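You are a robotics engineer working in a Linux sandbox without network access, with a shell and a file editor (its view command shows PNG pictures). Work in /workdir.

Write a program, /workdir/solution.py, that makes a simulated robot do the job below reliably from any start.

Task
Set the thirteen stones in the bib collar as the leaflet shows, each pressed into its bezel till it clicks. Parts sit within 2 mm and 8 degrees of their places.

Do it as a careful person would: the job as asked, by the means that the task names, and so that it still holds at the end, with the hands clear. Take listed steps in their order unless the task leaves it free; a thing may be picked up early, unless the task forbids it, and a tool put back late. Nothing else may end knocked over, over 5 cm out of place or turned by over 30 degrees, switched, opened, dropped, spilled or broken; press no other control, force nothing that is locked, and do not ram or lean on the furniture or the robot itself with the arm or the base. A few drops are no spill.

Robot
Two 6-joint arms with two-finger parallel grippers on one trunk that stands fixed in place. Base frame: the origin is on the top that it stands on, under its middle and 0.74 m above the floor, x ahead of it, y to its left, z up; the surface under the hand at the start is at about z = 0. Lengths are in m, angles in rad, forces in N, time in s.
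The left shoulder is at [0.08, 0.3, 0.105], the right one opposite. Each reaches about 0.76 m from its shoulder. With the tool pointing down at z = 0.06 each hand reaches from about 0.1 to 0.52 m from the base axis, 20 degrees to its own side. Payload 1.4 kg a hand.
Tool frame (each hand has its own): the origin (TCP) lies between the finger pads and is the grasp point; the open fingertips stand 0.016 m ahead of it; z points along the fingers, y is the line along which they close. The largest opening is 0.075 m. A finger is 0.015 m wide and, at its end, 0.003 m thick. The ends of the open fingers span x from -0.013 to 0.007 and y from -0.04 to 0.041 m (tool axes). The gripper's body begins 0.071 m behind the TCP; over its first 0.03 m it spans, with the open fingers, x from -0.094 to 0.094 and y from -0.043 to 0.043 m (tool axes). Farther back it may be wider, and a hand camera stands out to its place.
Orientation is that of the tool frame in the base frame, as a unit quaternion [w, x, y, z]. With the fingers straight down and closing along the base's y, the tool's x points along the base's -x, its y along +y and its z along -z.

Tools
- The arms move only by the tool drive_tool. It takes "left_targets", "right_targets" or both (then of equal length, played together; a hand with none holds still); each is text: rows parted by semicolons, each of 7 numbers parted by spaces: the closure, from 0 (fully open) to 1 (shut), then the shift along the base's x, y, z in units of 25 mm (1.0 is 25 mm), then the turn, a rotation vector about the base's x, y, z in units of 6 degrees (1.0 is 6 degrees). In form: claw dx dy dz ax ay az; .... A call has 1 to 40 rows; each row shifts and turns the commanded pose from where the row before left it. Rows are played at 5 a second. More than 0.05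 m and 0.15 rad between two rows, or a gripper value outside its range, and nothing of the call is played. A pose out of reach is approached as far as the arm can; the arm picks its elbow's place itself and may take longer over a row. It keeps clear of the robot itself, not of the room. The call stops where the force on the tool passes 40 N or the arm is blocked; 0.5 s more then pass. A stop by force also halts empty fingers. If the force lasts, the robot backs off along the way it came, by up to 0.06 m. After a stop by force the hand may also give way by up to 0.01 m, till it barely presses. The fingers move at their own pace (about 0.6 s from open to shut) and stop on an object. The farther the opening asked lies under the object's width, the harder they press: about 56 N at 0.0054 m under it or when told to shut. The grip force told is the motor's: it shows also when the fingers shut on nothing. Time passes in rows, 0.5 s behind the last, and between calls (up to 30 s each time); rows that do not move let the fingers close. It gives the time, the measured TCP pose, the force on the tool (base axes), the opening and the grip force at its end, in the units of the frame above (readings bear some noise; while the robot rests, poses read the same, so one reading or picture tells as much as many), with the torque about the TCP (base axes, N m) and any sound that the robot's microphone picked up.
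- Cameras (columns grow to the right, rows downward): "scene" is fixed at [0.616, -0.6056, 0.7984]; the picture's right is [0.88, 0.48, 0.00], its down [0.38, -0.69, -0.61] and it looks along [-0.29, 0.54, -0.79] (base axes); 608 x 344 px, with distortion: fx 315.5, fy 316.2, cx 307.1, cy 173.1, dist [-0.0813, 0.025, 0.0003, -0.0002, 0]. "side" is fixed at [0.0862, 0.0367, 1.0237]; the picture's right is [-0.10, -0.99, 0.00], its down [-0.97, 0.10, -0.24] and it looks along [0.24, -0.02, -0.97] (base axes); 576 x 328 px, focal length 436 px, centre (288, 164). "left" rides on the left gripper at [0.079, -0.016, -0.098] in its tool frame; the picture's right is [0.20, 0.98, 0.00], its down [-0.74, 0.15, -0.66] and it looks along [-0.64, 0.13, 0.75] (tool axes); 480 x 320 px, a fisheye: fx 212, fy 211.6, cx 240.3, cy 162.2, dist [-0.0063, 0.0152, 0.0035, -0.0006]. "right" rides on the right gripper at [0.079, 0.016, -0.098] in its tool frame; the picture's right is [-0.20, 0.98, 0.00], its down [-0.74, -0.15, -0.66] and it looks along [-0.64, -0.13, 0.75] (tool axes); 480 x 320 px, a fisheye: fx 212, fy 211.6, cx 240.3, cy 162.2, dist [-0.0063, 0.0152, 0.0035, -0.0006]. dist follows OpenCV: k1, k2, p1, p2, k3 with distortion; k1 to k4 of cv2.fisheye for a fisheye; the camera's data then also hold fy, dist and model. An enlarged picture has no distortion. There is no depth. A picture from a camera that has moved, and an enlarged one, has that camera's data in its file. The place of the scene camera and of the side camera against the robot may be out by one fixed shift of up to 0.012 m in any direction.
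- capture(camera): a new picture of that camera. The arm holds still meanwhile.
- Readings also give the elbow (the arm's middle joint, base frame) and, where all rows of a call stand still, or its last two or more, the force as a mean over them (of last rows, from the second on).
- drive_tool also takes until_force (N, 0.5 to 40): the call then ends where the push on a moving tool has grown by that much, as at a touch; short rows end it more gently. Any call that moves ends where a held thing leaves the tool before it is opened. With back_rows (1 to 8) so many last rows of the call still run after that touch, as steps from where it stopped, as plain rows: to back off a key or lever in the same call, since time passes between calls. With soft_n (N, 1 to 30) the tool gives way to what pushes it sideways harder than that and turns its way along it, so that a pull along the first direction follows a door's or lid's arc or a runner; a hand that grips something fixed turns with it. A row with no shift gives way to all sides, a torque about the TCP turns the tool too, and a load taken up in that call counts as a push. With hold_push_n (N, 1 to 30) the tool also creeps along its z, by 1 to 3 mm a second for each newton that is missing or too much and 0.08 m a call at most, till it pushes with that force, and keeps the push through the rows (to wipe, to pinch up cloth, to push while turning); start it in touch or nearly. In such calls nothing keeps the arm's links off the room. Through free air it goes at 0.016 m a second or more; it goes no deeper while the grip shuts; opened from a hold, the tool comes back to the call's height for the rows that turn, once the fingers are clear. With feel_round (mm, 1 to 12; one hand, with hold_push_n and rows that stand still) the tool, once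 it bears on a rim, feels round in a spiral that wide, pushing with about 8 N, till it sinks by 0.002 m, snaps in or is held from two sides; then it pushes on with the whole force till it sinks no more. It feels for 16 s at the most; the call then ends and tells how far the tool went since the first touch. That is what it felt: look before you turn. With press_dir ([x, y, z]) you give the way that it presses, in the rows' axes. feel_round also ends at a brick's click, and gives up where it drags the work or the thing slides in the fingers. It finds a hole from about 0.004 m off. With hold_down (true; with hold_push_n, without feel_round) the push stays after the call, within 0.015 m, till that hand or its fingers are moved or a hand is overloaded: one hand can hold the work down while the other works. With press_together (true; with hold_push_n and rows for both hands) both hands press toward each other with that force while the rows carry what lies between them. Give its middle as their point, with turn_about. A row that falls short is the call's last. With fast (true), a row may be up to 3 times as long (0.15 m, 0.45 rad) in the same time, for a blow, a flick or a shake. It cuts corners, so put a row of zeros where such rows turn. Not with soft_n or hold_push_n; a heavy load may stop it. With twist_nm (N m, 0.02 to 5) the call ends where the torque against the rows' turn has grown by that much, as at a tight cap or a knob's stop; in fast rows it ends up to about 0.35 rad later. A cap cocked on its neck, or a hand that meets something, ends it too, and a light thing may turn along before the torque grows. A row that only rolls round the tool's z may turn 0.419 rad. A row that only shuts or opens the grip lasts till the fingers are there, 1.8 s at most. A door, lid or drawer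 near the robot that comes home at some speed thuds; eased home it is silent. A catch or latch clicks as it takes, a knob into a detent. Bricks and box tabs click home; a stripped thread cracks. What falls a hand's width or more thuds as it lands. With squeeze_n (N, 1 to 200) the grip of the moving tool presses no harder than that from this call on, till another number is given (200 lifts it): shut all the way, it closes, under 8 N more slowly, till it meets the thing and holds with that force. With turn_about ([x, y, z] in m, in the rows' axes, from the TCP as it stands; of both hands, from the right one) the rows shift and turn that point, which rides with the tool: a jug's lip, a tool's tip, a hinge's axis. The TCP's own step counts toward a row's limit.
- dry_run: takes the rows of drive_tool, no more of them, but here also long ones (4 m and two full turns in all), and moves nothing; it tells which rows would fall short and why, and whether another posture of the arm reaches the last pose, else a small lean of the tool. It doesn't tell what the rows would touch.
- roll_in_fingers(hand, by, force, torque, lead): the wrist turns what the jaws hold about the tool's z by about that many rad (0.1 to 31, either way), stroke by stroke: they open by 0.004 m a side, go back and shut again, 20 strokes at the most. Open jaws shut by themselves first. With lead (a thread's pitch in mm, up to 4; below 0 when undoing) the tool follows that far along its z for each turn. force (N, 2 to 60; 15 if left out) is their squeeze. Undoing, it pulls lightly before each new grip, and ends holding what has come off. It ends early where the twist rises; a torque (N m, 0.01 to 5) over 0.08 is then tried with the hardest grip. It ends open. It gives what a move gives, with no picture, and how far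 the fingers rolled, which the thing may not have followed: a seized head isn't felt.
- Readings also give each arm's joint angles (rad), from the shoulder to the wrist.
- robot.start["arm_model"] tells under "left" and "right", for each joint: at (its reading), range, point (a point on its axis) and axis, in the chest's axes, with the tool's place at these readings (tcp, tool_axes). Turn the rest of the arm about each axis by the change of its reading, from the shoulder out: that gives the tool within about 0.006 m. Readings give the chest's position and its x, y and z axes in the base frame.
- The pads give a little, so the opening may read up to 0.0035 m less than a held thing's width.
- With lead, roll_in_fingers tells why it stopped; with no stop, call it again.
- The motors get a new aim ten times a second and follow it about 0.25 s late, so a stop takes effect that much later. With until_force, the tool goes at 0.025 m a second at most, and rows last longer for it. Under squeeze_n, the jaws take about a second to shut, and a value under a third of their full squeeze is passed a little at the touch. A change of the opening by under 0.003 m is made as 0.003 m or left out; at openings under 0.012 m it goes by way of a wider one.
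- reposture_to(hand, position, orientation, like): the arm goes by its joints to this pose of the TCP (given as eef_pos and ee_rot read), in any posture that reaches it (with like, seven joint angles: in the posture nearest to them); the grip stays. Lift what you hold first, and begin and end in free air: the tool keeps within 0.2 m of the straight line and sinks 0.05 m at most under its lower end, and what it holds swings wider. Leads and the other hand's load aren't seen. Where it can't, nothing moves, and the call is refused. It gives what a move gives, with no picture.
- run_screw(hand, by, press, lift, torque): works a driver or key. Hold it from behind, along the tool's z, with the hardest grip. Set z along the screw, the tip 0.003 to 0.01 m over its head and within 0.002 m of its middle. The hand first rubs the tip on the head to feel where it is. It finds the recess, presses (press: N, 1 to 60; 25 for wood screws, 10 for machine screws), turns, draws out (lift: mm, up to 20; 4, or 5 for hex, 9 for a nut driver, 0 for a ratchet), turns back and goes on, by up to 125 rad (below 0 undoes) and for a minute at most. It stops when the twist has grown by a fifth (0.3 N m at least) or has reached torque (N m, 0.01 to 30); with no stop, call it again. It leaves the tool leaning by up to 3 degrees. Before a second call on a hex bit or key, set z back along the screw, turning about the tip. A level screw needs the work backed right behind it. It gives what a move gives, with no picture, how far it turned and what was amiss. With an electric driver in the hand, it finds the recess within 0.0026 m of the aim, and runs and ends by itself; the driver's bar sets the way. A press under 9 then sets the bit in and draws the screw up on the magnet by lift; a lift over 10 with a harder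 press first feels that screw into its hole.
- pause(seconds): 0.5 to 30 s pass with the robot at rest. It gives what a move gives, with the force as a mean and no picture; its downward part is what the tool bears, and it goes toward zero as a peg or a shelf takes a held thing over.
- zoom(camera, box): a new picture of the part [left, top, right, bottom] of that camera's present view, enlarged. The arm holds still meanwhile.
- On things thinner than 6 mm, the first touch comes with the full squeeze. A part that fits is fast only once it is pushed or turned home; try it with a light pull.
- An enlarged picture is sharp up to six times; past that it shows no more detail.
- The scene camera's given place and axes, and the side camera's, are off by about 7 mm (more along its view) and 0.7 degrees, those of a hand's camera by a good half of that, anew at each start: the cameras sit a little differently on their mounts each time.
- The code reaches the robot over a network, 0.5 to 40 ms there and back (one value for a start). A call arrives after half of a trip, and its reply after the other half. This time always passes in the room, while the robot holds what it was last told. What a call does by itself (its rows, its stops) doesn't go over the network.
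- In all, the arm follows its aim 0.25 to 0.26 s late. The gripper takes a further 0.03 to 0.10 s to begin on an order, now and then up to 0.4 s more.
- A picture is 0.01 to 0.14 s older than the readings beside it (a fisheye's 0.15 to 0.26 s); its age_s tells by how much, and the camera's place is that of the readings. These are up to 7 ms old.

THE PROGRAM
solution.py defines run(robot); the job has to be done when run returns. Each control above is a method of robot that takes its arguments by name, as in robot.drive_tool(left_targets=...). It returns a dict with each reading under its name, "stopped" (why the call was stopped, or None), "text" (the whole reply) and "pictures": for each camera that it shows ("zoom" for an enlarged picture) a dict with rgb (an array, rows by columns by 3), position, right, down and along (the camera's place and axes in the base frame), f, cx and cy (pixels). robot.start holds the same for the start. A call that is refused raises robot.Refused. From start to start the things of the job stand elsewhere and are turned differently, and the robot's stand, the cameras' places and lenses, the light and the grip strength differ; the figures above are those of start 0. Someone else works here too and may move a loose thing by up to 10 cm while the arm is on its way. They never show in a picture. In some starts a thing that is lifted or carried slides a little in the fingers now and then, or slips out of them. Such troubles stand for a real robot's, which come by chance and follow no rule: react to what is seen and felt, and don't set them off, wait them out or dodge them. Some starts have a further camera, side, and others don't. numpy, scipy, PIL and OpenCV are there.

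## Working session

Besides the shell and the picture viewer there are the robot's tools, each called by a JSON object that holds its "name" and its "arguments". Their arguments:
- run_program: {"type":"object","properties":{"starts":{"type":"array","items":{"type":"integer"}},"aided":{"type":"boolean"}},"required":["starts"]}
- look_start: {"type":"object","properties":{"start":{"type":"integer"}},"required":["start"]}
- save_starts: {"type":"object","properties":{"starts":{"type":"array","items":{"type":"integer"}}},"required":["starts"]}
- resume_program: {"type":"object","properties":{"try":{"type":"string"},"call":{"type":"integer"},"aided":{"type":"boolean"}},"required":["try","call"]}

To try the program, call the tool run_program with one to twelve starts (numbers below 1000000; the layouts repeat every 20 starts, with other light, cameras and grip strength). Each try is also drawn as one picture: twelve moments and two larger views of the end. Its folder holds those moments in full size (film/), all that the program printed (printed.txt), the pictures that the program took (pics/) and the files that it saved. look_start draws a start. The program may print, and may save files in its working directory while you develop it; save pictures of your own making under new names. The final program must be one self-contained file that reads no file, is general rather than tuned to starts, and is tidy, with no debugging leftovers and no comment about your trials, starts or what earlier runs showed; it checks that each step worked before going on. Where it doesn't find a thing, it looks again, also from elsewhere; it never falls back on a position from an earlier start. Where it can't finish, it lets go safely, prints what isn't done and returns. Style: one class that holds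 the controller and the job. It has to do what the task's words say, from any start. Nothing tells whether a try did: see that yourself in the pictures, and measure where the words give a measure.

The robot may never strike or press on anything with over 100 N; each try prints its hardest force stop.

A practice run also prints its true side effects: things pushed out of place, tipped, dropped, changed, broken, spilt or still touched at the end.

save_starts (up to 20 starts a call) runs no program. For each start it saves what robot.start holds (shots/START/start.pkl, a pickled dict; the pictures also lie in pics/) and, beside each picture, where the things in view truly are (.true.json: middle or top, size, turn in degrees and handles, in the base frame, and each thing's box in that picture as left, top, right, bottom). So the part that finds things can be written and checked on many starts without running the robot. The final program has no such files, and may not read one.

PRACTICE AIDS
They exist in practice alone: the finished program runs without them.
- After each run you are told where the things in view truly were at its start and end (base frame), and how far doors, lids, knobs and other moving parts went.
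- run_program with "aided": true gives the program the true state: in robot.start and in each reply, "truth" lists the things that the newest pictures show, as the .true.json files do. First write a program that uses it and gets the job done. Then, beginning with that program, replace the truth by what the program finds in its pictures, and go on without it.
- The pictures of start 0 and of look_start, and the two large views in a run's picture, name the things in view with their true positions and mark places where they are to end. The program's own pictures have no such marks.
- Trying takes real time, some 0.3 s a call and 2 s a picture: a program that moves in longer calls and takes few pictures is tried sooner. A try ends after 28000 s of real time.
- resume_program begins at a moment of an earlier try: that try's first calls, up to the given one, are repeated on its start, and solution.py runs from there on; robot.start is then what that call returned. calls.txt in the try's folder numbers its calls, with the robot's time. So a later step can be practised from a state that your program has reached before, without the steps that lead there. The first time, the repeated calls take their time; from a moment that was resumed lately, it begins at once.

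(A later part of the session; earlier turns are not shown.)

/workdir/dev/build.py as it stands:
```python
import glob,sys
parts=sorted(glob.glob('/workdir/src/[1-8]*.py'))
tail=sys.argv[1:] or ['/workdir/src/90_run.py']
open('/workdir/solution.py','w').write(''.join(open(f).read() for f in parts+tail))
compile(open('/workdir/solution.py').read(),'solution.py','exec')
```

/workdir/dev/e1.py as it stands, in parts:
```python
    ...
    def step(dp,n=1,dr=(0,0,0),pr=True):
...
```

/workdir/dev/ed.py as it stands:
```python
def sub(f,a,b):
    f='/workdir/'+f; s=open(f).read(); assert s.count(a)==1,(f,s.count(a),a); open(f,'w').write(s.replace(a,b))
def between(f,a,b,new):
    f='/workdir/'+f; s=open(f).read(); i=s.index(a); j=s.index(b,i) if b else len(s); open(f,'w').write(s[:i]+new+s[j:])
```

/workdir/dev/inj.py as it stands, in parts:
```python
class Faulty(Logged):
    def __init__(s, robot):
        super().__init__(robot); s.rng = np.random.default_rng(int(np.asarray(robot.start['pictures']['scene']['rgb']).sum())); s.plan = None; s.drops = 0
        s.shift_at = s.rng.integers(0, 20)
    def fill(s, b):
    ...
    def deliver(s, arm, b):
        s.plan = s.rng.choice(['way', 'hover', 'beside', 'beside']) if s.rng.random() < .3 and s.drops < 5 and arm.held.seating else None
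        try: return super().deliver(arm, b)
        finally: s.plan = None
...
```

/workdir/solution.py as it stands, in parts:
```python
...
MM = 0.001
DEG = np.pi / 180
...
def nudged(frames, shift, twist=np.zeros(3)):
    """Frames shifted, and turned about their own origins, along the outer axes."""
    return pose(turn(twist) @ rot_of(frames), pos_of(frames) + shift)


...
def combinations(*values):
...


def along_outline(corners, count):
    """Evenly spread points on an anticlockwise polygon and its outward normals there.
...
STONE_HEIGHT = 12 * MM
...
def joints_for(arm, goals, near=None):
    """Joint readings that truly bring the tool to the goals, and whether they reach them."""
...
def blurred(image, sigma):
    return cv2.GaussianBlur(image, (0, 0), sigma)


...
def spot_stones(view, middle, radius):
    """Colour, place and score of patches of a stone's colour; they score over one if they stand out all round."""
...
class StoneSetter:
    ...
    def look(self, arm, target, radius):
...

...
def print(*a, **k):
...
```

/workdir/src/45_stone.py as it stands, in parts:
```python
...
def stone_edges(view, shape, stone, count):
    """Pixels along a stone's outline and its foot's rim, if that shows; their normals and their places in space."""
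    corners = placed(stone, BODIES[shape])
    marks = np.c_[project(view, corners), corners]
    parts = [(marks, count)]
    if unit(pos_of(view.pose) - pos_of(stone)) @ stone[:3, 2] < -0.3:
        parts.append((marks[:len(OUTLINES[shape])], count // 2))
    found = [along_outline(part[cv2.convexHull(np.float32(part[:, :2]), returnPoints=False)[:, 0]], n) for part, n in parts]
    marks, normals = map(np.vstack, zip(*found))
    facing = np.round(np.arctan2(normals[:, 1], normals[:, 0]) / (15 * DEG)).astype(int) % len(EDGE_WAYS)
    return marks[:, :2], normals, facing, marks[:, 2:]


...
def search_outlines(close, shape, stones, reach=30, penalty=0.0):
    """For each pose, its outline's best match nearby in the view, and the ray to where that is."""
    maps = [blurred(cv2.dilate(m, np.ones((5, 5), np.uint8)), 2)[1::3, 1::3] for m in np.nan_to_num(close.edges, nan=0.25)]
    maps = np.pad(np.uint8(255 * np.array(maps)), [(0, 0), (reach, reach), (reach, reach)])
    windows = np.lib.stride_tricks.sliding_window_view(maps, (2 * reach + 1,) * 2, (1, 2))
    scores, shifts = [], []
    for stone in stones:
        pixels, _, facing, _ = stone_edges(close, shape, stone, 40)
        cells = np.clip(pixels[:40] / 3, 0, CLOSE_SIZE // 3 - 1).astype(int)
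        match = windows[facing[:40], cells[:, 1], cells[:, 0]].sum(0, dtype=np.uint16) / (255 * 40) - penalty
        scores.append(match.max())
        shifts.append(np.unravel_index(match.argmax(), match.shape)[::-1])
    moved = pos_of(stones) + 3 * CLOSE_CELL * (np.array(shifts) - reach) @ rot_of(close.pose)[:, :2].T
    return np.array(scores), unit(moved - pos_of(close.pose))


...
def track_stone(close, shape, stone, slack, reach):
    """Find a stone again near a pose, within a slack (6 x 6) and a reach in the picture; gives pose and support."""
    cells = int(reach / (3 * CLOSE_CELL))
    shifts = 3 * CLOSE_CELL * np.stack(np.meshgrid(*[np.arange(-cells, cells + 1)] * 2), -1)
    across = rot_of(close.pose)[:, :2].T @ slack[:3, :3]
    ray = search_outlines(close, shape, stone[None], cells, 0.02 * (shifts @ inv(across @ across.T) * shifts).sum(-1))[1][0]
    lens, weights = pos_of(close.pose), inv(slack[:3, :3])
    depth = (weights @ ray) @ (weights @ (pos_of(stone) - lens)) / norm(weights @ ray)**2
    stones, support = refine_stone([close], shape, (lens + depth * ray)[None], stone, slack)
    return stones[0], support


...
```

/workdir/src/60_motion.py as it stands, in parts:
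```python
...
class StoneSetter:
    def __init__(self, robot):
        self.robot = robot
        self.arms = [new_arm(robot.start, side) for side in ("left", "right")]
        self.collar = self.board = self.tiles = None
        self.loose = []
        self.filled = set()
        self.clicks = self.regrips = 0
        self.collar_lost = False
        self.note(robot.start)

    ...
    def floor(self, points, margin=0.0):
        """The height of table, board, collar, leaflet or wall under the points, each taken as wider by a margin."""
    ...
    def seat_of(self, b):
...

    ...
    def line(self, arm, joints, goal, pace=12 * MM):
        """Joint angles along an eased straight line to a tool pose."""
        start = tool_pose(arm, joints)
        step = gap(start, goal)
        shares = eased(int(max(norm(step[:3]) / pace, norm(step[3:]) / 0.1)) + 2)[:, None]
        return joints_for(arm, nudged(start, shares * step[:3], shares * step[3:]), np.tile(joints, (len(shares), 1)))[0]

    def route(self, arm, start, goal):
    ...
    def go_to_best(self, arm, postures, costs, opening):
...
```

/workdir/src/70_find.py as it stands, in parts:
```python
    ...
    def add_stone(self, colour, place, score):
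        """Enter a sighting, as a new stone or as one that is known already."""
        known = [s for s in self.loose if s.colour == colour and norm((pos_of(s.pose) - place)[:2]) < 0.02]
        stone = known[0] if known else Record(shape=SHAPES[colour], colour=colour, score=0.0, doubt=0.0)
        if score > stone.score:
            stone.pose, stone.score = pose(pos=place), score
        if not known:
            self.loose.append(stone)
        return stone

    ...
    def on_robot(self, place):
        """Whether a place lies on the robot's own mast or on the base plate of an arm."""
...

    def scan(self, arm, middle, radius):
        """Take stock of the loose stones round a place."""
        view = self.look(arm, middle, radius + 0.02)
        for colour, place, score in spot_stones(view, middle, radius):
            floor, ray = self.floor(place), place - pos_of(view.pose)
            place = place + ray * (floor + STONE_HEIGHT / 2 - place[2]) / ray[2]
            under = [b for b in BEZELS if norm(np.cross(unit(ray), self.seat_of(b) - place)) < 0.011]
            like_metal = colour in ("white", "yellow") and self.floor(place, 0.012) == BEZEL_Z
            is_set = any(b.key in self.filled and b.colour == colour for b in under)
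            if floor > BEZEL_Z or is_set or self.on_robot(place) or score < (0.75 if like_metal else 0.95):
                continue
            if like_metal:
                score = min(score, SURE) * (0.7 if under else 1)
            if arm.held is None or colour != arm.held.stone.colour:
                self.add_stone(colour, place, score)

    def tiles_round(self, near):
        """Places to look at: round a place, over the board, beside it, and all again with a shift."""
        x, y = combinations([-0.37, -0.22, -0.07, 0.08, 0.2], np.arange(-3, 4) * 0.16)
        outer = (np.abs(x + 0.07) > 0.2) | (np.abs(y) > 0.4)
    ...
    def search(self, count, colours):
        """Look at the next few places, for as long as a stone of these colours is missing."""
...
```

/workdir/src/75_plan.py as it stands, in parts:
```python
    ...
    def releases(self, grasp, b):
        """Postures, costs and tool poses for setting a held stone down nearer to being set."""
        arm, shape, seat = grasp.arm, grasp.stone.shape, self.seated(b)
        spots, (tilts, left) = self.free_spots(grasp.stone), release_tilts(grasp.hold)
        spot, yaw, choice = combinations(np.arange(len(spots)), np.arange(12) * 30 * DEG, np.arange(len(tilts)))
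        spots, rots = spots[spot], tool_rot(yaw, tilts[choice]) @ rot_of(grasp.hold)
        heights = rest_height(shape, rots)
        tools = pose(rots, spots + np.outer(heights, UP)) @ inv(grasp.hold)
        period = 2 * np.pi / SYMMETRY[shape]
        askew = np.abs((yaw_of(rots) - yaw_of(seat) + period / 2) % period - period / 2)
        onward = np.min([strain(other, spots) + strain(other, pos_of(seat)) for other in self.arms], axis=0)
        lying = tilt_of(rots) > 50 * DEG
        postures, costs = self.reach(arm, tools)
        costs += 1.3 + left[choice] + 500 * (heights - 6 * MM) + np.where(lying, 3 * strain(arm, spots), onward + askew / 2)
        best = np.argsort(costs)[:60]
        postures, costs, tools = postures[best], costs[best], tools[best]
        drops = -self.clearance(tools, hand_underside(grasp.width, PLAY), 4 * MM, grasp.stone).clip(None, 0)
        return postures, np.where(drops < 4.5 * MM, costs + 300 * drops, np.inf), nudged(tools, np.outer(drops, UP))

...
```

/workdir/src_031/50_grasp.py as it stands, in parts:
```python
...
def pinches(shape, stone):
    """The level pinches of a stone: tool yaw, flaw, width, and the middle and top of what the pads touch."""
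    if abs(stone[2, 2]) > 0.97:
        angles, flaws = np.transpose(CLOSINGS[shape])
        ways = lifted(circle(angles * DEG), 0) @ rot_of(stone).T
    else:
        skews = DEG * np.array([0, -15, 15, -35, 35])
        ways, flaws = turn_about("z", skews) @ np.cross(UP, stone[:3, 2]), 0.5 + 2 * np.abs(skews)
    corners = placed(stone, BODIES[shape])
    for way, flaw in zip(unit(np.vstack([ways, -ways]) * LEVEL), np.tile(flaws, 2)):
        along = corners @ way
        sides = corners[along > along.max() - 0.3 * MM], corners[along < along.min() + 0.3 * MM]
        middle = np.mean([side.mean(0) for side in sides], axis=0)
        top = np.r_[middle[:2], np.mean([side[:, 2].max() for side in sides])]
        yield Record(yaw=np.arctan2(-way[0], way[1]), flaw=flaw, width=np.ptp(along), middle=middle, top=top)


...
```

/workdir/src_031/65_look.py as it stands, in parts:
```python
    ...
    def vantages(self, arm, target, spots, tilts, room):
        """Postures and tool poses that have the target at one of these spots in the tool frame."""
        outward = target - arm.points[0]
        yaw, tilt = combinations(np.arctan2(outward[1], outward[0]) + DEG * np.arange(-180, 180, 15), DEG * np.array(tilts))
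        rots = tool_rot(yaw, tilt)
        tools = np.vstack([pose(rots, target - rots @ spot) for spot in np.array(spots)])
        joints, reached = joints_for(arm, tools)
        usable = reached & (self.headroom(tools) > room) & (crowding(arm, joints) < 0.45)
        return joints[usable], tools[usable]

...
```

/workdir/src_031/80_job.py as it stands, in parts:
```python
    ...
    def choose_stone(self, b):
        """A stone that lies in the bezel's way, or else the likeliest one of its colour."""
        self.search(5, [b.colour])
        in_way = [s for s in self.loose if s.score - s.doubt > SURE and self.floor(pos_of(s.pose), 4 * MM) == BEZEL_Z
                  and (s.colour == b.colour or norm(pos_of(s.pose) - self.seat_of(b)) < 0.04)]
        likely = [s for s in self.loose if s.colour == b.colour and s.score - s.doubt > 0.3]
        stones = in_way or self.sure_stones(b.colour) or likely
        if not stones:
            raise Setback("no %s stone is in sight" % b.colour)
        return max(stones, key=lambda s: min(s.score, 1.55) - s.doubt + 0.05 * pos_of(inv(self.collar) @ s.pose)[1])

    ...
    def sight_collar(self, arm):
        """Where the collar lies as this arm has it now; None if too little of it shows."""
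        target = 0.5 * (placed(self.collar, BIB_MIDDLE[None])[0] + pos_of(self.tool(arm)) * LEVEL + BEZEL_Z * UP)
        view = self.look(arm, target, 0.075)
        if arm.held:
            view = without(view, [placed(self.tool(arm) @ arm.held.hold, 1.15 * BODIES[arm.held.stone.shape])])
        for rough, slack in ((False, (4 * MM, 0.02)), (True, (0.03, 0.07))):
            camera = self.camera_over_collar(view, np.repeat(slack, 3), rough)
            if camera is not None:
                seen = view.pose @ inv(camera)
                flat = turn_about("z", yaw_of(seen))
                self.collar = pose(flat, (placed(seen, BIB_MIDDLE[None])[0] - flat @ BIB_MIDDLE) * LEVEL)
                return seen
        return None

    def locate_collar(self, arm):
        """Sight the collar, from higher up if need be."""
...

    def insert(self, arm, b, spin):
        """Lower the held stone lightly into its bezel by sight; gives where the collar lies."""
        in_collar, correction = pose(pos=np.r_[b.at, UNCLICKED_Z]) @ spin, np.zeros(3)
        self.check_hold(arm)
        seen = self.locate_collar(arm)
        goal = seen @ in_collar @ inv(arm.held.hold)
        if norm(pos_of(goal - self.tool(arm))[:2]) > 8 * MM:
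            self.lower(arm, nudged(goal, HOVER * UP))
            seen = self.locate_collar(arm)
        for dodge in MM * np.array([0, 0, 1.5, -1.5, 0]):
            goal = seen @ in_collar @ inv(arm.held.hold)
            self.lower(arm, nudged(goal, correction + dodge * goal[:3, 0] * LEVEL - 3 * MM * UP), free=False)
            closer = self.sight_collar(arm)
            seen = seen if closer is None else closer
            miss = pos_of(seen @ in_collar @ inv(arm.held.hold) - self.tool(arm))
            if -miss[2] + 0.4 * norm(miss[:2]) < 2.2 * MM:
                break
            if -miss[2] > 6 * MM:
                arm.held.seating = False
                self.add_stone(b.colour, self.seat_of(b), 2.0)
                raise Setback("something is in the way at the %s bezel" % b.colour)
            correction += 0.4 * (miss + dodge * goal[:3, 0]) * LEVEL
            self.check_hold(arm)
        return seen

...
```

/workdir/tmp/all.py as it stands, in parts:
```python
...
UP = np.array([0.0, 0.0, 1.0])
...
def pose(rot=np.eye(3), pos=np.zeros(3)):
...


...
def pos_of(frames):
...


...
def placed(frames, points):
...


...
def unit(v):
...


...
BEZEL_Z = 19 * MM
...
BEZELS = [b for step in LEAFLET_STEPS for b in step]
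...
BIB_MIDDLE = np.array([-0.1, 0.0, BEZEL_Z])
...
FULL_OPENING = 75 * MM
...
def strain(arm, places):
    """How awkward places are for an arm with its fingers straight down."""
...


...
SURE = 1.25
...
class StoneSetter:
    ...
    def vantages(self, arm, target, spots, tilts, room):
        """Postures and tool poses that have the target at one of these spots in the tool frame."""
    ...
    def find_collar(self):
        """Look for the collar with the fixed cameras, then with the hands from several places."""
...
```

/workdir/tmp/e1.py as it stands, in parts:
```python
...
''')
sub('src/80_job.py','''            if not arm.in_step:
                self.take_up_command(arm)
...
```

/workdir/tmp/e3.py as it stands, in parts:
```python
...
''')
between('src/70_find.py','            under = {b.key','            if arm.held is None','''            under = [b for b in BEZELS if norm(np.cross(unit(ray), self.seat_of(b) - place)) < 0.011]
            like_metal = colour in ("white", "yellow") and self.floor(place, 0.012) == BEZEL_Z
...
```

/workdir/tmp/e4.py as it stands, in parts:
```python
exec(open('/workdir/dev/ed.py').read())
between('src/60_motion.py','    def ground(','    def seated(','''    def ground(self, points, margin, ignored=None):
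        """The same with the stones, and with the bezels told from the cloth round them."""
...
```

```bash
cd /workdir; grep "FAULT\|=====\|PRINT\|inspect\| pick \|heard\|picked\| put\|   !" runs/032_start19/events.txt | cut -c1-150 | awk '$1>480' | head -70
```

```text
489 757 heard drive_tool snap [0.4, 0.1, 0.2] [0.2, 0.0, 17.0]
490 758 FAULT collar [ 48.6 -16.7]
490 758 ===== (116, 17) white
498 768  inspect [447.3 191.5  18. ] tilt 0 worth [0.87] err [18.3 -4.5  0. ] yaw 1 truetilt 0
499 768  pick left seating tilt 0 w 16.0 level True cost 0.08 [11. 33. 83. 66. 92. 65.]
506 782   picked w 14.6 sup [0.88, 0.89] off [-0.1  0.   0.2]
508 786 FAULT drop way white [-111.6   35.    54.5]
511 791 PRINT trying again: the white stone slipped out
522 808  inspect [325.3 -78.6  25. ] tilt 0 worth [0.56, 0.44, 0.54, 0.45] err [-11.7 -20.6   7. ] yaw -15 truetilt 180
522 808 PRINT trying again: what looked like a white stone has not its shape
549 860  inspect [319.4 -45.3  23.3] tilt 22 worth [0.73, 0.68, 0.7, 0.64] err [19.4 -4.3  2.3] yaw 0 truetilt 0
551 867  pick left deep tilt 10 w 15.6 level False cost 1.18 [ 56.  36.  75.  63.  85. -46.]
558 882   picked w 14.6 sup [0.75, 0.7] off [-0.9  0.  -0.4]
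560 885  put left [217.9  -7.7  33.3] tool -10 stone 2
562 887 heard drive_tool pop [-0.5, -3.7, 10.5] [0.2, -0.8, -0.4]
562 887 PRINT trying again: something lies on the chosen spot
565 893  put left [221.1  62.3  33.3] tool -10 stone 2
588 945  inspect [329.8 -24.2  25. ] tilt 0 worth [] err [105.8 -42.2   0. ] yaw 0 truetilt 6
588 945 PRINT trying again: the red stone is not where it was
615 977  inspect [158.3 102.4   6. ] tilt 180 worth [1.03, 1.03] err [18.3 -3.6 -0. ] yaw 0 truetilt 180
621 987  pick left deep tilt -24 w 23.0 level False cost 1.30 [ 43.  14. 122.  63.  74.  45.]
628 999   picked w 21.6 sup [0.73, 0.8] off [-0.8  0.  -0.8]
630 1005  put left [256.8  78.3  30.1] tool 50 stone 106
662 1054  inspect [266.2  65.6  20.2] tilt 89 worth [0.77, 0.78] err [19.2 -4.4  0.2] yaw 89 truetilt 90
663 1054  pick right deep tilt -24 w 22.8 level True cost 1.10 [ 49.  24. 104.  43.  68. 107.]
667 1070   picked w 33.2 sup [0.87] off [0. 0. 0.]
667 1070 PRINT trying again: the right fingers came down on something
697 1130  inspect [266.   65.4  20.2] tilt 88 worth [0.77, 0.79] err [19.  -4.6  0.2] yaw 89 truetilt 90
698 1130  pick right deep tilt 44 w 22.8 level True cost 1.46 [ 52.  22. 104.  33.  50. -64.]
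705 1144   picked w 21.6 sup [0.81, 0.69] off [1.3 0.  0.6]
708 1156  put right [ 399.5 -259.2   31.3] tool -28 stone 16
736 1205  inspect [ 401.1 -253.6   18. ] tilt 0 worth [0.86] err [19.1 -6.6  0. ] yaw 0 truetilt 0
737 1205  pick right seating tilt 0 w 16.0 level True cost 0.00 [ 9. 25. 96. 59. 91.  3.]
744 1218   picked w 14.6 sup [0.84, 0.78] off [0.1 0.  0.3]
746 1221 FAULT drop hover white [-112.2   34.    45.7]
749 1226 PRINT trying again: the white stone slipped out
775 1275  inspect [356.4 -63.9  21. ] tilt 0 worth [0.76, 0.71] err [19.4 -5.9  3. ] yaw 0 truetilt 180
775 1275 PRINT trying again: no hand can take the white stone
791 1294  inspect [356.1 -63.7  21. ] tilt 0 worth [0.75, 0.7] err [19.1 -5.7  3. ] yaw -1 truetilt 180
791 1294 PRINT trying again: no hand can take the white stone
869 1435  inspect [365.4 -27.2  25. ] tilt 0 worth [0.34, 0.33, 0.3, 0.32] err [28.4 30.8  7. ] yaw -15 truetilt 180
869 1435 PRINT trying again: what looked like a white stone has not its shape
889 1475  inspect [  45.4 -109.5    6. ] tilt 0 worth [] err [-266.6  -52.5  -12. ] yaw -1 truetilt 0
889 1475 PRINT trying again: the white stone is not where it was
908 1502  inspect [ 37.5 -66.9   6. ] tilt 0 worth [] err [-274.5   -9.9  -12. ] yaw -1 truetilt 0
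908 1502 PRINT trying again: the white stone is not where it was
926 1533  inspect [-92.  -90.6   6. ] tilt 0 worth [] err [-404.   -33.6  -12. ] yaw -1 truetilt 0
926 1533 PRINT trying again: no hand can get a view of the white stone
945 1565  inspect [-62.  -95.3   6. ] tilt 0 worth [] err [-374.   -38.3  -12. ] yaw -1 truetilt 0
945 1565 PRINT trying again: no hand can get a view of the white stone
962 1587  inspect [ -88.8 -138.     6. ] tilt 0 worth [] err [-400.8  -81.   -12. ] yaw -1 truetilt 0
962 1587 PRINT trying again: no hand can get a view of the white stone
985 1617  inspect [330.2 -62.6  21. ] tilt 0 worth [0.86, 0.79] err [-6.8 -4.6  3. ] yaw -15 truetilt 180
986 1617  pick right deep tilt 0 w 16.0 level False cost 0.86 [40. 27. 91. 61. 91. 37.]
992 1629    ! drive_tool stopped in row 4 (right hand): the held thing left the tool; the commanded pose is now the measured one []
992 1629   picked w 5.0 sup [0.88, 0.84] off [0. 0. 0.]
992 1629 PRINT trying again: stopped in row 4 (right hand): the held thing left the tool; the commanded pose is now the measured one
1017 1663  inspect [330.  -59.4  21. ] tilt 0 worth [0.86, 0.79] err [-7.  -1.4  3. ] yaw -15 truetilt 180
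1018 1663  pick right deep tilt 0 w 23.0 level False cost 1.37 [ 50.  27.  91.  62.  91. -43.]
1028 1684   picked w 32.5 sup [0.89, 0.9] off [0. 0. 0.]
1028 1684 PRINT trying again: the right hand does not come to rest where it should
1056 1727  inspect [330.  -59.7  21. ] tilt 0 worth [0.86, 0.79] err [-8.  -0.7  3. ] yaw -16 truetilt 180
1058 1732  pick left deep tilt 10 w 23.0 level False cost 1.89 [ 56.  40.  69.  64.  86. -35.]
1069 1755   picked w 21.4 sup [0.89, 0.88] off [ 0.6  0.  -1.3]
1071 1757  put left [264.5 -36.3  33.4] tool 10 stone 0
1096 1800  inspect [267.  -37.4  18. ] tilt 0 worth [0.83] err [19.  -5.4  0. ] yaw -1 truetilt 0
1097 1800  pick right seating tilt 0 w 16.0 level True cost 0.04 [ 50.  21. 100.  58.  91.  48.]
1105 1816   picked w 14.6 sup [0.86, 0.77] off [0.2 0.  0.5]
1114 1824 PRINT trying again: the bezels do not show as expected
1128 1843 heard drive_tool snap [1.3, 0.1, -0.2] [-1.2, -3.2, 15.5]
```

```bash
cd /workdir; grep "FAULT\|=====\|PRINT\|inspect\| pick \|heard\|picked\| put\|   !" runs/032_start5/events.txt | cut -c1-150 | awk '$1>640' | head -60
```

```text
644 957   picked w 14.6 sup [0.88, 0.83] off [0.6 0.  0.9]
654 968 heard drive_tool snap [1.4, -1.0, 18.1] [2.2, -1.1, 0.5]
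655 970 ===== (116, -17) white
678 1026  inspect [407.2  50.4  25. ] tilt 0 worth [] err [78.2 62.4  1. ] yaw -52 truetilt 90
678 1026 PRINT trying again: the white stone is not where it was
699 1055  inspect [364.3 -68.5  25. ] tilt 0 worth [] err [ 35.3 -56.5   1. ] yaw -52 truetilt 90
699 1055 PRINT trying again: the white stone is not where it was
723 1086  inspect [257.2 -33.7  25. ] tilt 0 worth [0.51, 0.5, 0.54, 0.44, 0.4, 0.22] err [-56.8 -44.7   4. ] yaw -3 truetilt 0
723 1086 PRINT trying again: what looked like a white stone has not its shape
733 1101  inspect [-72.1 -62.6   6. ] tilt 0 worth [] err [-386.1  -73.6  -15. ] yaw -3 truetilt 0
733 1101 PRINT trying again: no hand can get a view of the white stone
754 1129  inspect [326.  -47.2  25. ] tilt 0 worth [] err [ -3.  -35.2   1. ] yaw -52 truetilt 90
754 1129 PRINT trying again: the white stone is not where it was
783 1171  inspect [331.5 -15.5  24. ] tilt 88 worth [0.75, 0.59, 0.75, 0.63] err [ 2.5 -3.5  0. ] yaw 89 truetilt 90
783 1171 PRINT trying again: no hand can take the white stone
793 1186  inspect [331.2 -15.3  24. ] tilt 88 worth [0.76, 0.58, 0.74, 0.65] err [ 2.2 -3.3  0. ] yaw 89 truetilt 90
793 1186 PRINT trying again: no hand can take the white stone
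812 1223  inspect [-50.9  64.9   6. ] tilt 0 worth [] err [-364.9   53.9  -15. ] yaw -3 truetilt 0
812 1223 PRINT trying again: no hand can get a view of the white stone
835 1283  inspect [ 41.  428.9   6. ] tilt 0 worth [] err [-273.   417.9  -15. ] yaw -3 truetilt 0
835 1283 PRINT trying again: the white stone is not where it was
855 1320  inspect [ 63.1 457.3   6. ] tilt 0 worth [] err [-250.9  446.3  -15. ] yaw -3 truetilt 0
855 1320 PRINT trying again: the white stone is not where it was
878 1353  inspect [  4.  -96.8   6. ] tilt 0 worth [] err [-310.  -107.8  -15. ] yaw -3 truetilt 0
878 1353 PRINT trying again: the white stone is not where it was
954 1465  inspect [331.4 -16.1  24. ] tilt 88 worth [0.76, 0.61, 0.75, 0.66] err [ 2.4 -4.1  0. ] yaw 88 truetilt 90
954 1465 PRINT trying again: no hand can take the white stone
964 1480  inspect [331.3 -15.7  24. ] tilt 88 worth [0.76, 0.59, 0.75, 0.71] err [ 2.3 -3.7  0. ] yaw 89 truetilt 90
964 1480 PRINT trying again: no hand can take the white stone
981 1523  inspect [-73.7 -64.2   6. ] tilt 0 worth [] err [-387.7  -75.2  -15. ] yaw -3 truetilt 0
981 1523 PRINT trying again: no hand can get a view of the white stone
1002 1556  inspect [  5.6 -99.9   6. ] tilt 0 worth [] err [-308.4 -110.9  -15. ] yaw -3 truetilt 0
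1002 1556 PRINT trying again: the white stone is not where it was
1020 1580  inspect [ 21.1 -75.1   6. ] tilt 0 worth [] err [-292.9  -86.1  -15. ] yaw -3 truetilt 0
1020 1580 PRINT trying again: the white stone is not where it was
1041 1612  inspect [  63.1 -124.5    6. ] tilt 0 worth [] err [-250.9 -135.5  -15. ] yaw -3 truetilt 0
1041 1612 PRINT trying again: the white stone is not where it was
1067 1642  inspect [257.6 -34.1  25. ] tilt 0 worth [0.5, 0.56, 0.39, 0.45, 0.47, 0.35] err [-56.4 -45.1   4. ] yaw -3 truetilt 0
1067 1642 PRINT trying again: what looked like a white stone has not its shape
1091 1676  inspect [ -93.9 -127.9    6. ] tilt 0 worth [] err [-407.9 -138.9  -15. ] yaw -3 truetilt 0
1091 1676 PRINT trying again: no hand can get a view of the white stone
1114 1709  inspect [ 45.8 432.1   6. ] tilt 0 worth [] err [-268.2  421.1  -15. ] yaw -3 truetilt 0
1114 1709 PRINT trying again: the white stone is not where it was
1136 1761  inspect [ 64.7 460.6   6. ] tilt 0 worth [] err [-249.3  449.6  -15. ] yaw -3 truetilt 0
1136 1761 PRINT trying again: the white stone is not where it was
1149 1780  inspect [-50.9  64.9   6. ] tilt 0 worth [] err [-364.9   53.9  -15. ] yaw -3 truetilt 0
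1149 1780 PRINT trying again: no hand can get a view of the white stone
1217 1880  inspect [ 524.4 -135.4   23.9] tilt 0 worth [] err [ 195.4 -123.4   -0.1] yaw -52 truetilt 90
1217 1880 PRINT trying again: the white stone is not where it was
1234 1919  inspect [-72.1 -64.2   6. ] tilt 0 worth [] err [-386.1  -75.2  -15. ] yaw -3 truetilt 0
1234 1919 PRINT trying again: no hand can get a view of the white stone
1254 1950  inspect [  5.6 -98.4   6. ] tilt 0 worth [] err [-308.4 -109.4  -15. ] yaw -3 truetilt 0
1254 1950 PRINT trying again: the white stone is not where it was
1273 1975  inspect [ 21.1 -79.7   6. ] tilt 0 worth [] err [-292.9  -90.7  -15. ] yaw -3 truetilt 0
1273 1975 PRINT trying again: the white stone is not where it was
1297 2006  inspect [ -95.4 -127.9    6. ] tilt 0 worth [] err [-409.4 -138.9  -15. ] yaw -3 truetilt 0
1297 2006 PRINT trying again: no hand can get a view of the white stone
1323 2037  inspect [257.6 -34.2  25. ] tilt 0 worth [0.44, 0.43, 0.32, 0.46, 0.49, 0.34] err [-56.4 -45.2   4. ] yaw -3 truetilt 0
1323 2037 PRINT trying again: what looked like a white stone has not its shape
1352 2083  inspect [331.4 -15.8  24. ] tilt 88 worth [0.76, 0.59, 0.76, 0.66] err [ 2.4 -3.8  0. ] yaw 89 truetilt 90
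```

```bash
cd /workdir; cat > tmp/e5.py <<'EOF'
exec(open('/workdir/dev/ed.py').read())
sub('src/50_grasp.py','np.array([0, -15, 15, -35, 35])','np.array([0, -15, 15, -35, 35, -60, 60, 90])')
sub('src/60_motion.py','self.collar_lost = False','self.collar_lost = self.collar_doubted = False')
sub('src/70_find.py','''        if not known:
            self.loose.append(stone)
''','''        if not known:
            self.loose.append(stone)
''')
sub('src/70_find.py','''            if arm.held is None or colour != arm.held.stone.colour:
                self.add_stone(colour, place, score)
''','''            if arm.held is None or colour != arm.held.stone.colour:
                known = len(self.loose)
                self.add_stone(colour, place, score)
                if len(self.loose) > known and any(b.colour == colour and b.key in self.filled for b in BEZELS):
                    self.collar_doubted |= score > SURE
''')
sub('src/80_job.py','''        self.search(5, [b.colour])
        in_way''','''        self.search(5, [b.colour])
        if self.collar_doubted:
            self.review_collar()
        in_way''')
sub('src/80_job.py','''    def insert(self, arm, b, spin):''','''    def review_collar(self):
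        """See whether the collar has been moved, lest a stone that is set be taken for a loose one."""
        middle = placed(self.collar, BIB_MIDDLE[None])[0]
        for arm in sorted(self.arms, key=lambda arm: strain(arm, middle)):
            postures, tools = self.vantages(arm, middle, [(0.04, 0, 0.085)], range(-20, 31, 10), 0.045)
            if self.go_to_best(arm, postures, np.abs(postures[:, 5]) + 3 * tools[:, 2, 2], FULL_OPENING):
                self.locate_collar(arm)
                break
        self.collar_doubted = False
        self.loose = [s for s in self.loose if not self.is_set(s.colour, pos_of(s.pose), UP)]

    def insert(self, arm, b, spin):''')
between('src/70_find.py','            under = [b for b','            if floor > BEZEL_Z','''            like_metal = colour in ("white", "yellow") and self.floor(place, 0.012) == BEZEL_Z
''')
sub('src/70_find.py','''            if floor > BEZEL_Z or is_set or self.on_robot(place) or score < (0.75 if like_metal else 0.95):
                continue
''','''            if floor > BEZEL_Z or self.is_set(colour, place, ray) or self.on_robot(place):
                continue
            if score < (0.75 if like_metal else 0.95):
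                continue
''')
sub('src/70_find.py','(0.7 if under else 1)','(0.7 if self.bezels_under(place, ray) else 1)')
sub('src/70_find.py','''    def scan(self, arm, middle, radius):''','''    def bezels_under(self, place, ray):
        return [b for b in BEZELS if norm(np.cross(unit(ray), self.seat_of(b) - place)) < 0.011]

    def is_set(self, colour, place, ray):
        return any(b.colour == colour and b.key in self.filled for b in self.bezels_under(place, ray))

    def scan(self, arm, middle, radius):''')
sub('src/80_job.py','''            self.collar_lost = False
            self.find_collar()''','''            self.collar_lost, self.collar_doubted = False, True
            self.find_collar()''')
sub('src/80_job.py','''                self.collar = pose(flat,''','''                self.collar = pose(flat,''')
EOF
python3 tmp/e5.py; sed -n 1,55p src/70_find.py
```

```text
    # ------------------------------------------------------------ finding the stones

    def add_stone(self, colour, place, score):
        """Enter a sighting, as a new stone or as one that is known already."""
        known = [s for s in self.loose if s.colour == colour and norm((pos_of(s.pose) - place)[:2]) < 0.02]
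        stone = known[0] if known else Record(shape=SHAPES[colour], colour=colour, score=0.0, doubt=0.0)
        if score > stone.score:
            stone.pose, stone.score = pose(pos=place), score
        if not known:
            self.loose.append(stone)
        return stone

    def forget(self, stone):
        self.loose = [s for s in self.loose if s is not stone]

    def on_robot(self, place):
        """Whether a place lies on the robot's own mast or on the base plate of an arm."""
        offsets = np.array([place[:2] - column(arm) for arm in self.arms])
        return norm(place[:2]) < 0.075 or np.any((offsets[:, 0] < 0.045) & (np.abs(offsets[:, 1]) < 0.125))

    def bezels_under(self, place, ray):
        return [b for b in BEZELS if norm(np.cross(unit(ray), self.seat_of(b) - place)) < 0.011]

    def is_set(self, colour, place, ray):
        return any(b.colour == colour and b.key in self.filled for b in self.bezels_under(place, ray))

    def scan(self, arm, middle, radius):
        """Take stock of the loose stones round a place."""
        view = self.look(arm, middle, radius + 0.02)
        for colour, place, score in spot_stones(view, middle, radius):
            floor, ray = self.floor(place), place - pos_of(view.pose)
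            place = place + ray * (floor + STONE_HEIGHT / 2 - place[2]) / ray[2]
            like_metal = colour in ("white", "yellow") and self.floor(place, 0.012) == BEZEL_Z
            if floor > BEZEL_Z or self.is_set(colour, place, ray) or self.on_robot(place):
                continue
            if score < (0.75 if like_metal else 0.95):
                continue
            if like_metal:
                score = min(score, SURE) * (0.7 if self.bezels_under(place, ray) else 1)
            if arm.held is None or colour != arm.held.stone.colour:
                known = len(self.loose)
                self.add_stone(colour, place, score)
                if len(self.loose) > known and any(b.colour == colour and b.key in self.filled for b in BEZELS):
                    self.collar_doubted |= score > SURE

    def tiles_round(self, near):
        """Places to look at: round a place, over the board, beside it, and all again with a shift."""
        x, y = combinations([-0.37, -0.22, -0.07, 0.08, 0.2], np.arange(-3, 4) * 0.16)
        outer = (np.abs(x + 0.07) > 0.2) | (np.abs(y) > 0.4)
        for shift in itertools.cycle([0.0, 0.06, -0.05]):
            places = np.vstack([near, placed(self.board, lifted(np.c_[x, y], MAT_Z))]) + shift * LEVEL
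            order = np.argsort(norm(places - near, axis=1) + np.r_[0, outer])
            yield from places[order][self.floor(places[order]) <= BEZEL_Z]
```

```bash
cd /workdir; cat > tmp/e6.py <<'EOF'
exec(open('/workdir/dev/ed.py').read())
between('src/70_find.py','    def scan(','    def tiles_round','''    def scan(self, arm, middle, radius):
        """Take stock of the loose stones round a place."""
        view, known = self.look(arm, middle, radius + 0.02), len(self.loose)
        for colour, place, score in spot_stones(view, middle, radius):
            floor, ray = self.floor(place), place - pos_of(view.pose)
            place = place + ray * (floor + STONE_HEIGHT / 2 - place[2]) / ray[2]
            in_hand = arm.held and colour == arm.held.stone.colour
            if in_hand or floor > BEZEL_Z or self.is_set(colour, place, ray) or self.on_robot(place):
                continue
            if colour in ("white", "yellow") and self.floor(place, 0.012) == BEZEL_Z:  # bright gold looks alike
                if score > 0.75:
                    self.add_stone(colour, place, min(score, SURE) * (0.7 if self.bezels_under(place, ray) else 1))
            elif score > 0.95:
                self.add_stone(colour, place, score)
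        if self.filled and any(s.score > SURE for s in self.loose[known:]):
            self.collar_doubted = True

''')
EOF
python3 tmp/e6.py; python3 dev/build.py; awk 'length>120{print FILENAME": "FNR": "length}' src/*.py; wc -l solution.py; python3 - <<'EOF'
import ast,re,collections
src=open('/workdir/solution.py').read(); t=ast.parse(src)
names=collections.Counter(re.findall(r'[A-Za-z_][A-Za-z_0-9]*',src))
for n in ast.walk(t):
    if isinstance(n,(ast.FunctionDef,ast.ClassDef)):
        if names[n.name]<2: print('unused def',n.name)
    if isinstance(n,ast.FunctionDef):
        stores=collections.Counter(x.id for x in ast.walk(n) if isinstance(x,ast.Name) and isinstance(x.ctx,ast.Store)); loads={x.id for x in ast.walk(n) if isinstance(x,ast.Name) and isinstance(x.ctx,ast.Load)}
        for v in list(stores)+[a.arg for a in n.args.args]:
            if v not in loads and v not in('_','self'): print('unused var',n.name,v)
for n in t.body:
    if isinstance(n,ast.Assign) and names[n.targets[0].id]<2: print('unused const',n.targets[0].id)
    if isinstance(n,(ast.Import,ast.ImportFrom)):
        for a in n.names:
            if names[a.asname or a.name]<2: print('unused import',a.name)
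print(re.findall(r'\n\n\n\n.*',src))
EOF
```

```text
src/45_stone.py: 57: 124
src/45_stone.py: 151: 123
src/45_stone.py: 200: 124
src/60_motion.py: 137: 121
src/65_look.py: 23: 124
src/75_plan.py: 71: 124
1834 solution.py
unused def __init__
['\n\n\n\n# ---------------------------------------------------------------- seeing a stone']
```

```bash
cd /workdir; cat > tmp/e7.py <<'EOF'
exec(open('/workdir/dev/ed.py').read())
sub('src/45_stone.py','''    found = [along_outline(part[cv2.convexHull(np.float32(part[:, :2]), returnPoints=False)[:, 0]], n) for part, n in parts]
    marks, normals = map(np.vstack, zip(*found))
''','''    hulls = [(part[cv2.convexHull(np.float32(part[:, :2]), returnPoints=False)[:, 0]], n) for part, n in parts]
    marks, normals = map(np.vstack, zip(*(along_outline(hull, n) for hull, n in hulls)))
''')
sub('src/45_stone.py','''    maps = [blurred(cv2.dilate(m, np.ones((5, 5), np.uint8)), 2)[1::3, 1::3] for m in np.nan_to_num(close.edges, nan=0.25)]
''','''    edges = np.nan_to_num(close.edges, nan=0.25)
    maps = [blurred(cv2.dilate(one_way, np.ones((5, 5), np.uint8)), 2)[1::3, 1::3] for one_way in edges]
''')
sub('src/45_stone.py','''    ray = search_outlines(close, shape, stone[None], cells, 0.02 * (shifts @ inv(across @ across.T) * shifts).sum(-1))[1][0]
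''','''    penalty = 0.02 * (shifts @ inv(across @ across.T) * shifts).sum(-1)
    ray = search_outlines(close, shape, stone[None], cells, penalty)[1][0]
''')
sub('src/60_motion.py','''        return joints_for(arm, nudged(start, shares * step[:3], shares * step[3:]), np.tile(joints, (len(shares), 1)))[0]
''','''        tools = nudged(start, shares * step[:3], shares * step[3:])
        return joints_for(arm, tools, np.tile(joints, (len(tools), 1)))[0]
''')
sub('src/65_look.py','''        outward = target - arm.points[0]
        yaw, tilt = combinations(np.arctan2(outward[1], outward[0]) + DEG * np.arange(-180, 180, 15), DEG * np.array(tilts))
''','''        x, y, _ = target - arm.points[0]
        yaw, tilt = combinations(np.arctan2(y, x) + DEG * np.arange(-180, 180, 15), DEG * np.array(tilts))
''')
sub('src/75_plan.py','''        costs += 1.3 + left[choice] + 500 * (heights - 6 * MM) + np.where(lying, 3 * strain(arm, spots), onward + askew / 2)
''','''        costs += 1.3 + left[choice] + 500 * (heights - 6 * MM)
        costs += np.where(lying, 3 * strain(arm, spots), onward + askew / 2)
''')
s=open('/workdir/src/40_collar.py').read().rstrip('\n')+'\n'; open('/workdir/src/40_collar.py','w').write(s)
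EOF
python3 tmp/e7.py; python3 dev/build.py; awk 'length>120{print FILENAME": "FNR": "length}' src/*.py; grep -n -B3 -A2 "^# -----" solution.py | grep -c "^[0-9]*-$"; python3 - <<'EOF'
import re
src=open('/workdir/solution.py').read()
print(re.findall(r'\n\n\n\n.*',src)); print(re.findall(r'[^\n]\n\n(?:# ---|def |class ).*',src))
EOF
python3 dev/build.py dev/log.py dev/inj.py; sed -i 's/s.shift_at = s.rng.integers(0, 20)/s.shift_at = s.rng.integers(1, 13)/; s/s.drops < 5/s.drops < 2/; s/s.rng.random() < .3 /s.rng.random() < .15 /' dev/inj.py; python3 dev/build.py dev/log.py dev/inj.py
```

```text
24
[]
['y\n\ndef turn(vectors):', 's\n\ndef as_view(picture):', 'r\n\ndef collar_pattern(grid, yaw=0.0):', 'b\n\nclass Setback(Exception):']
```

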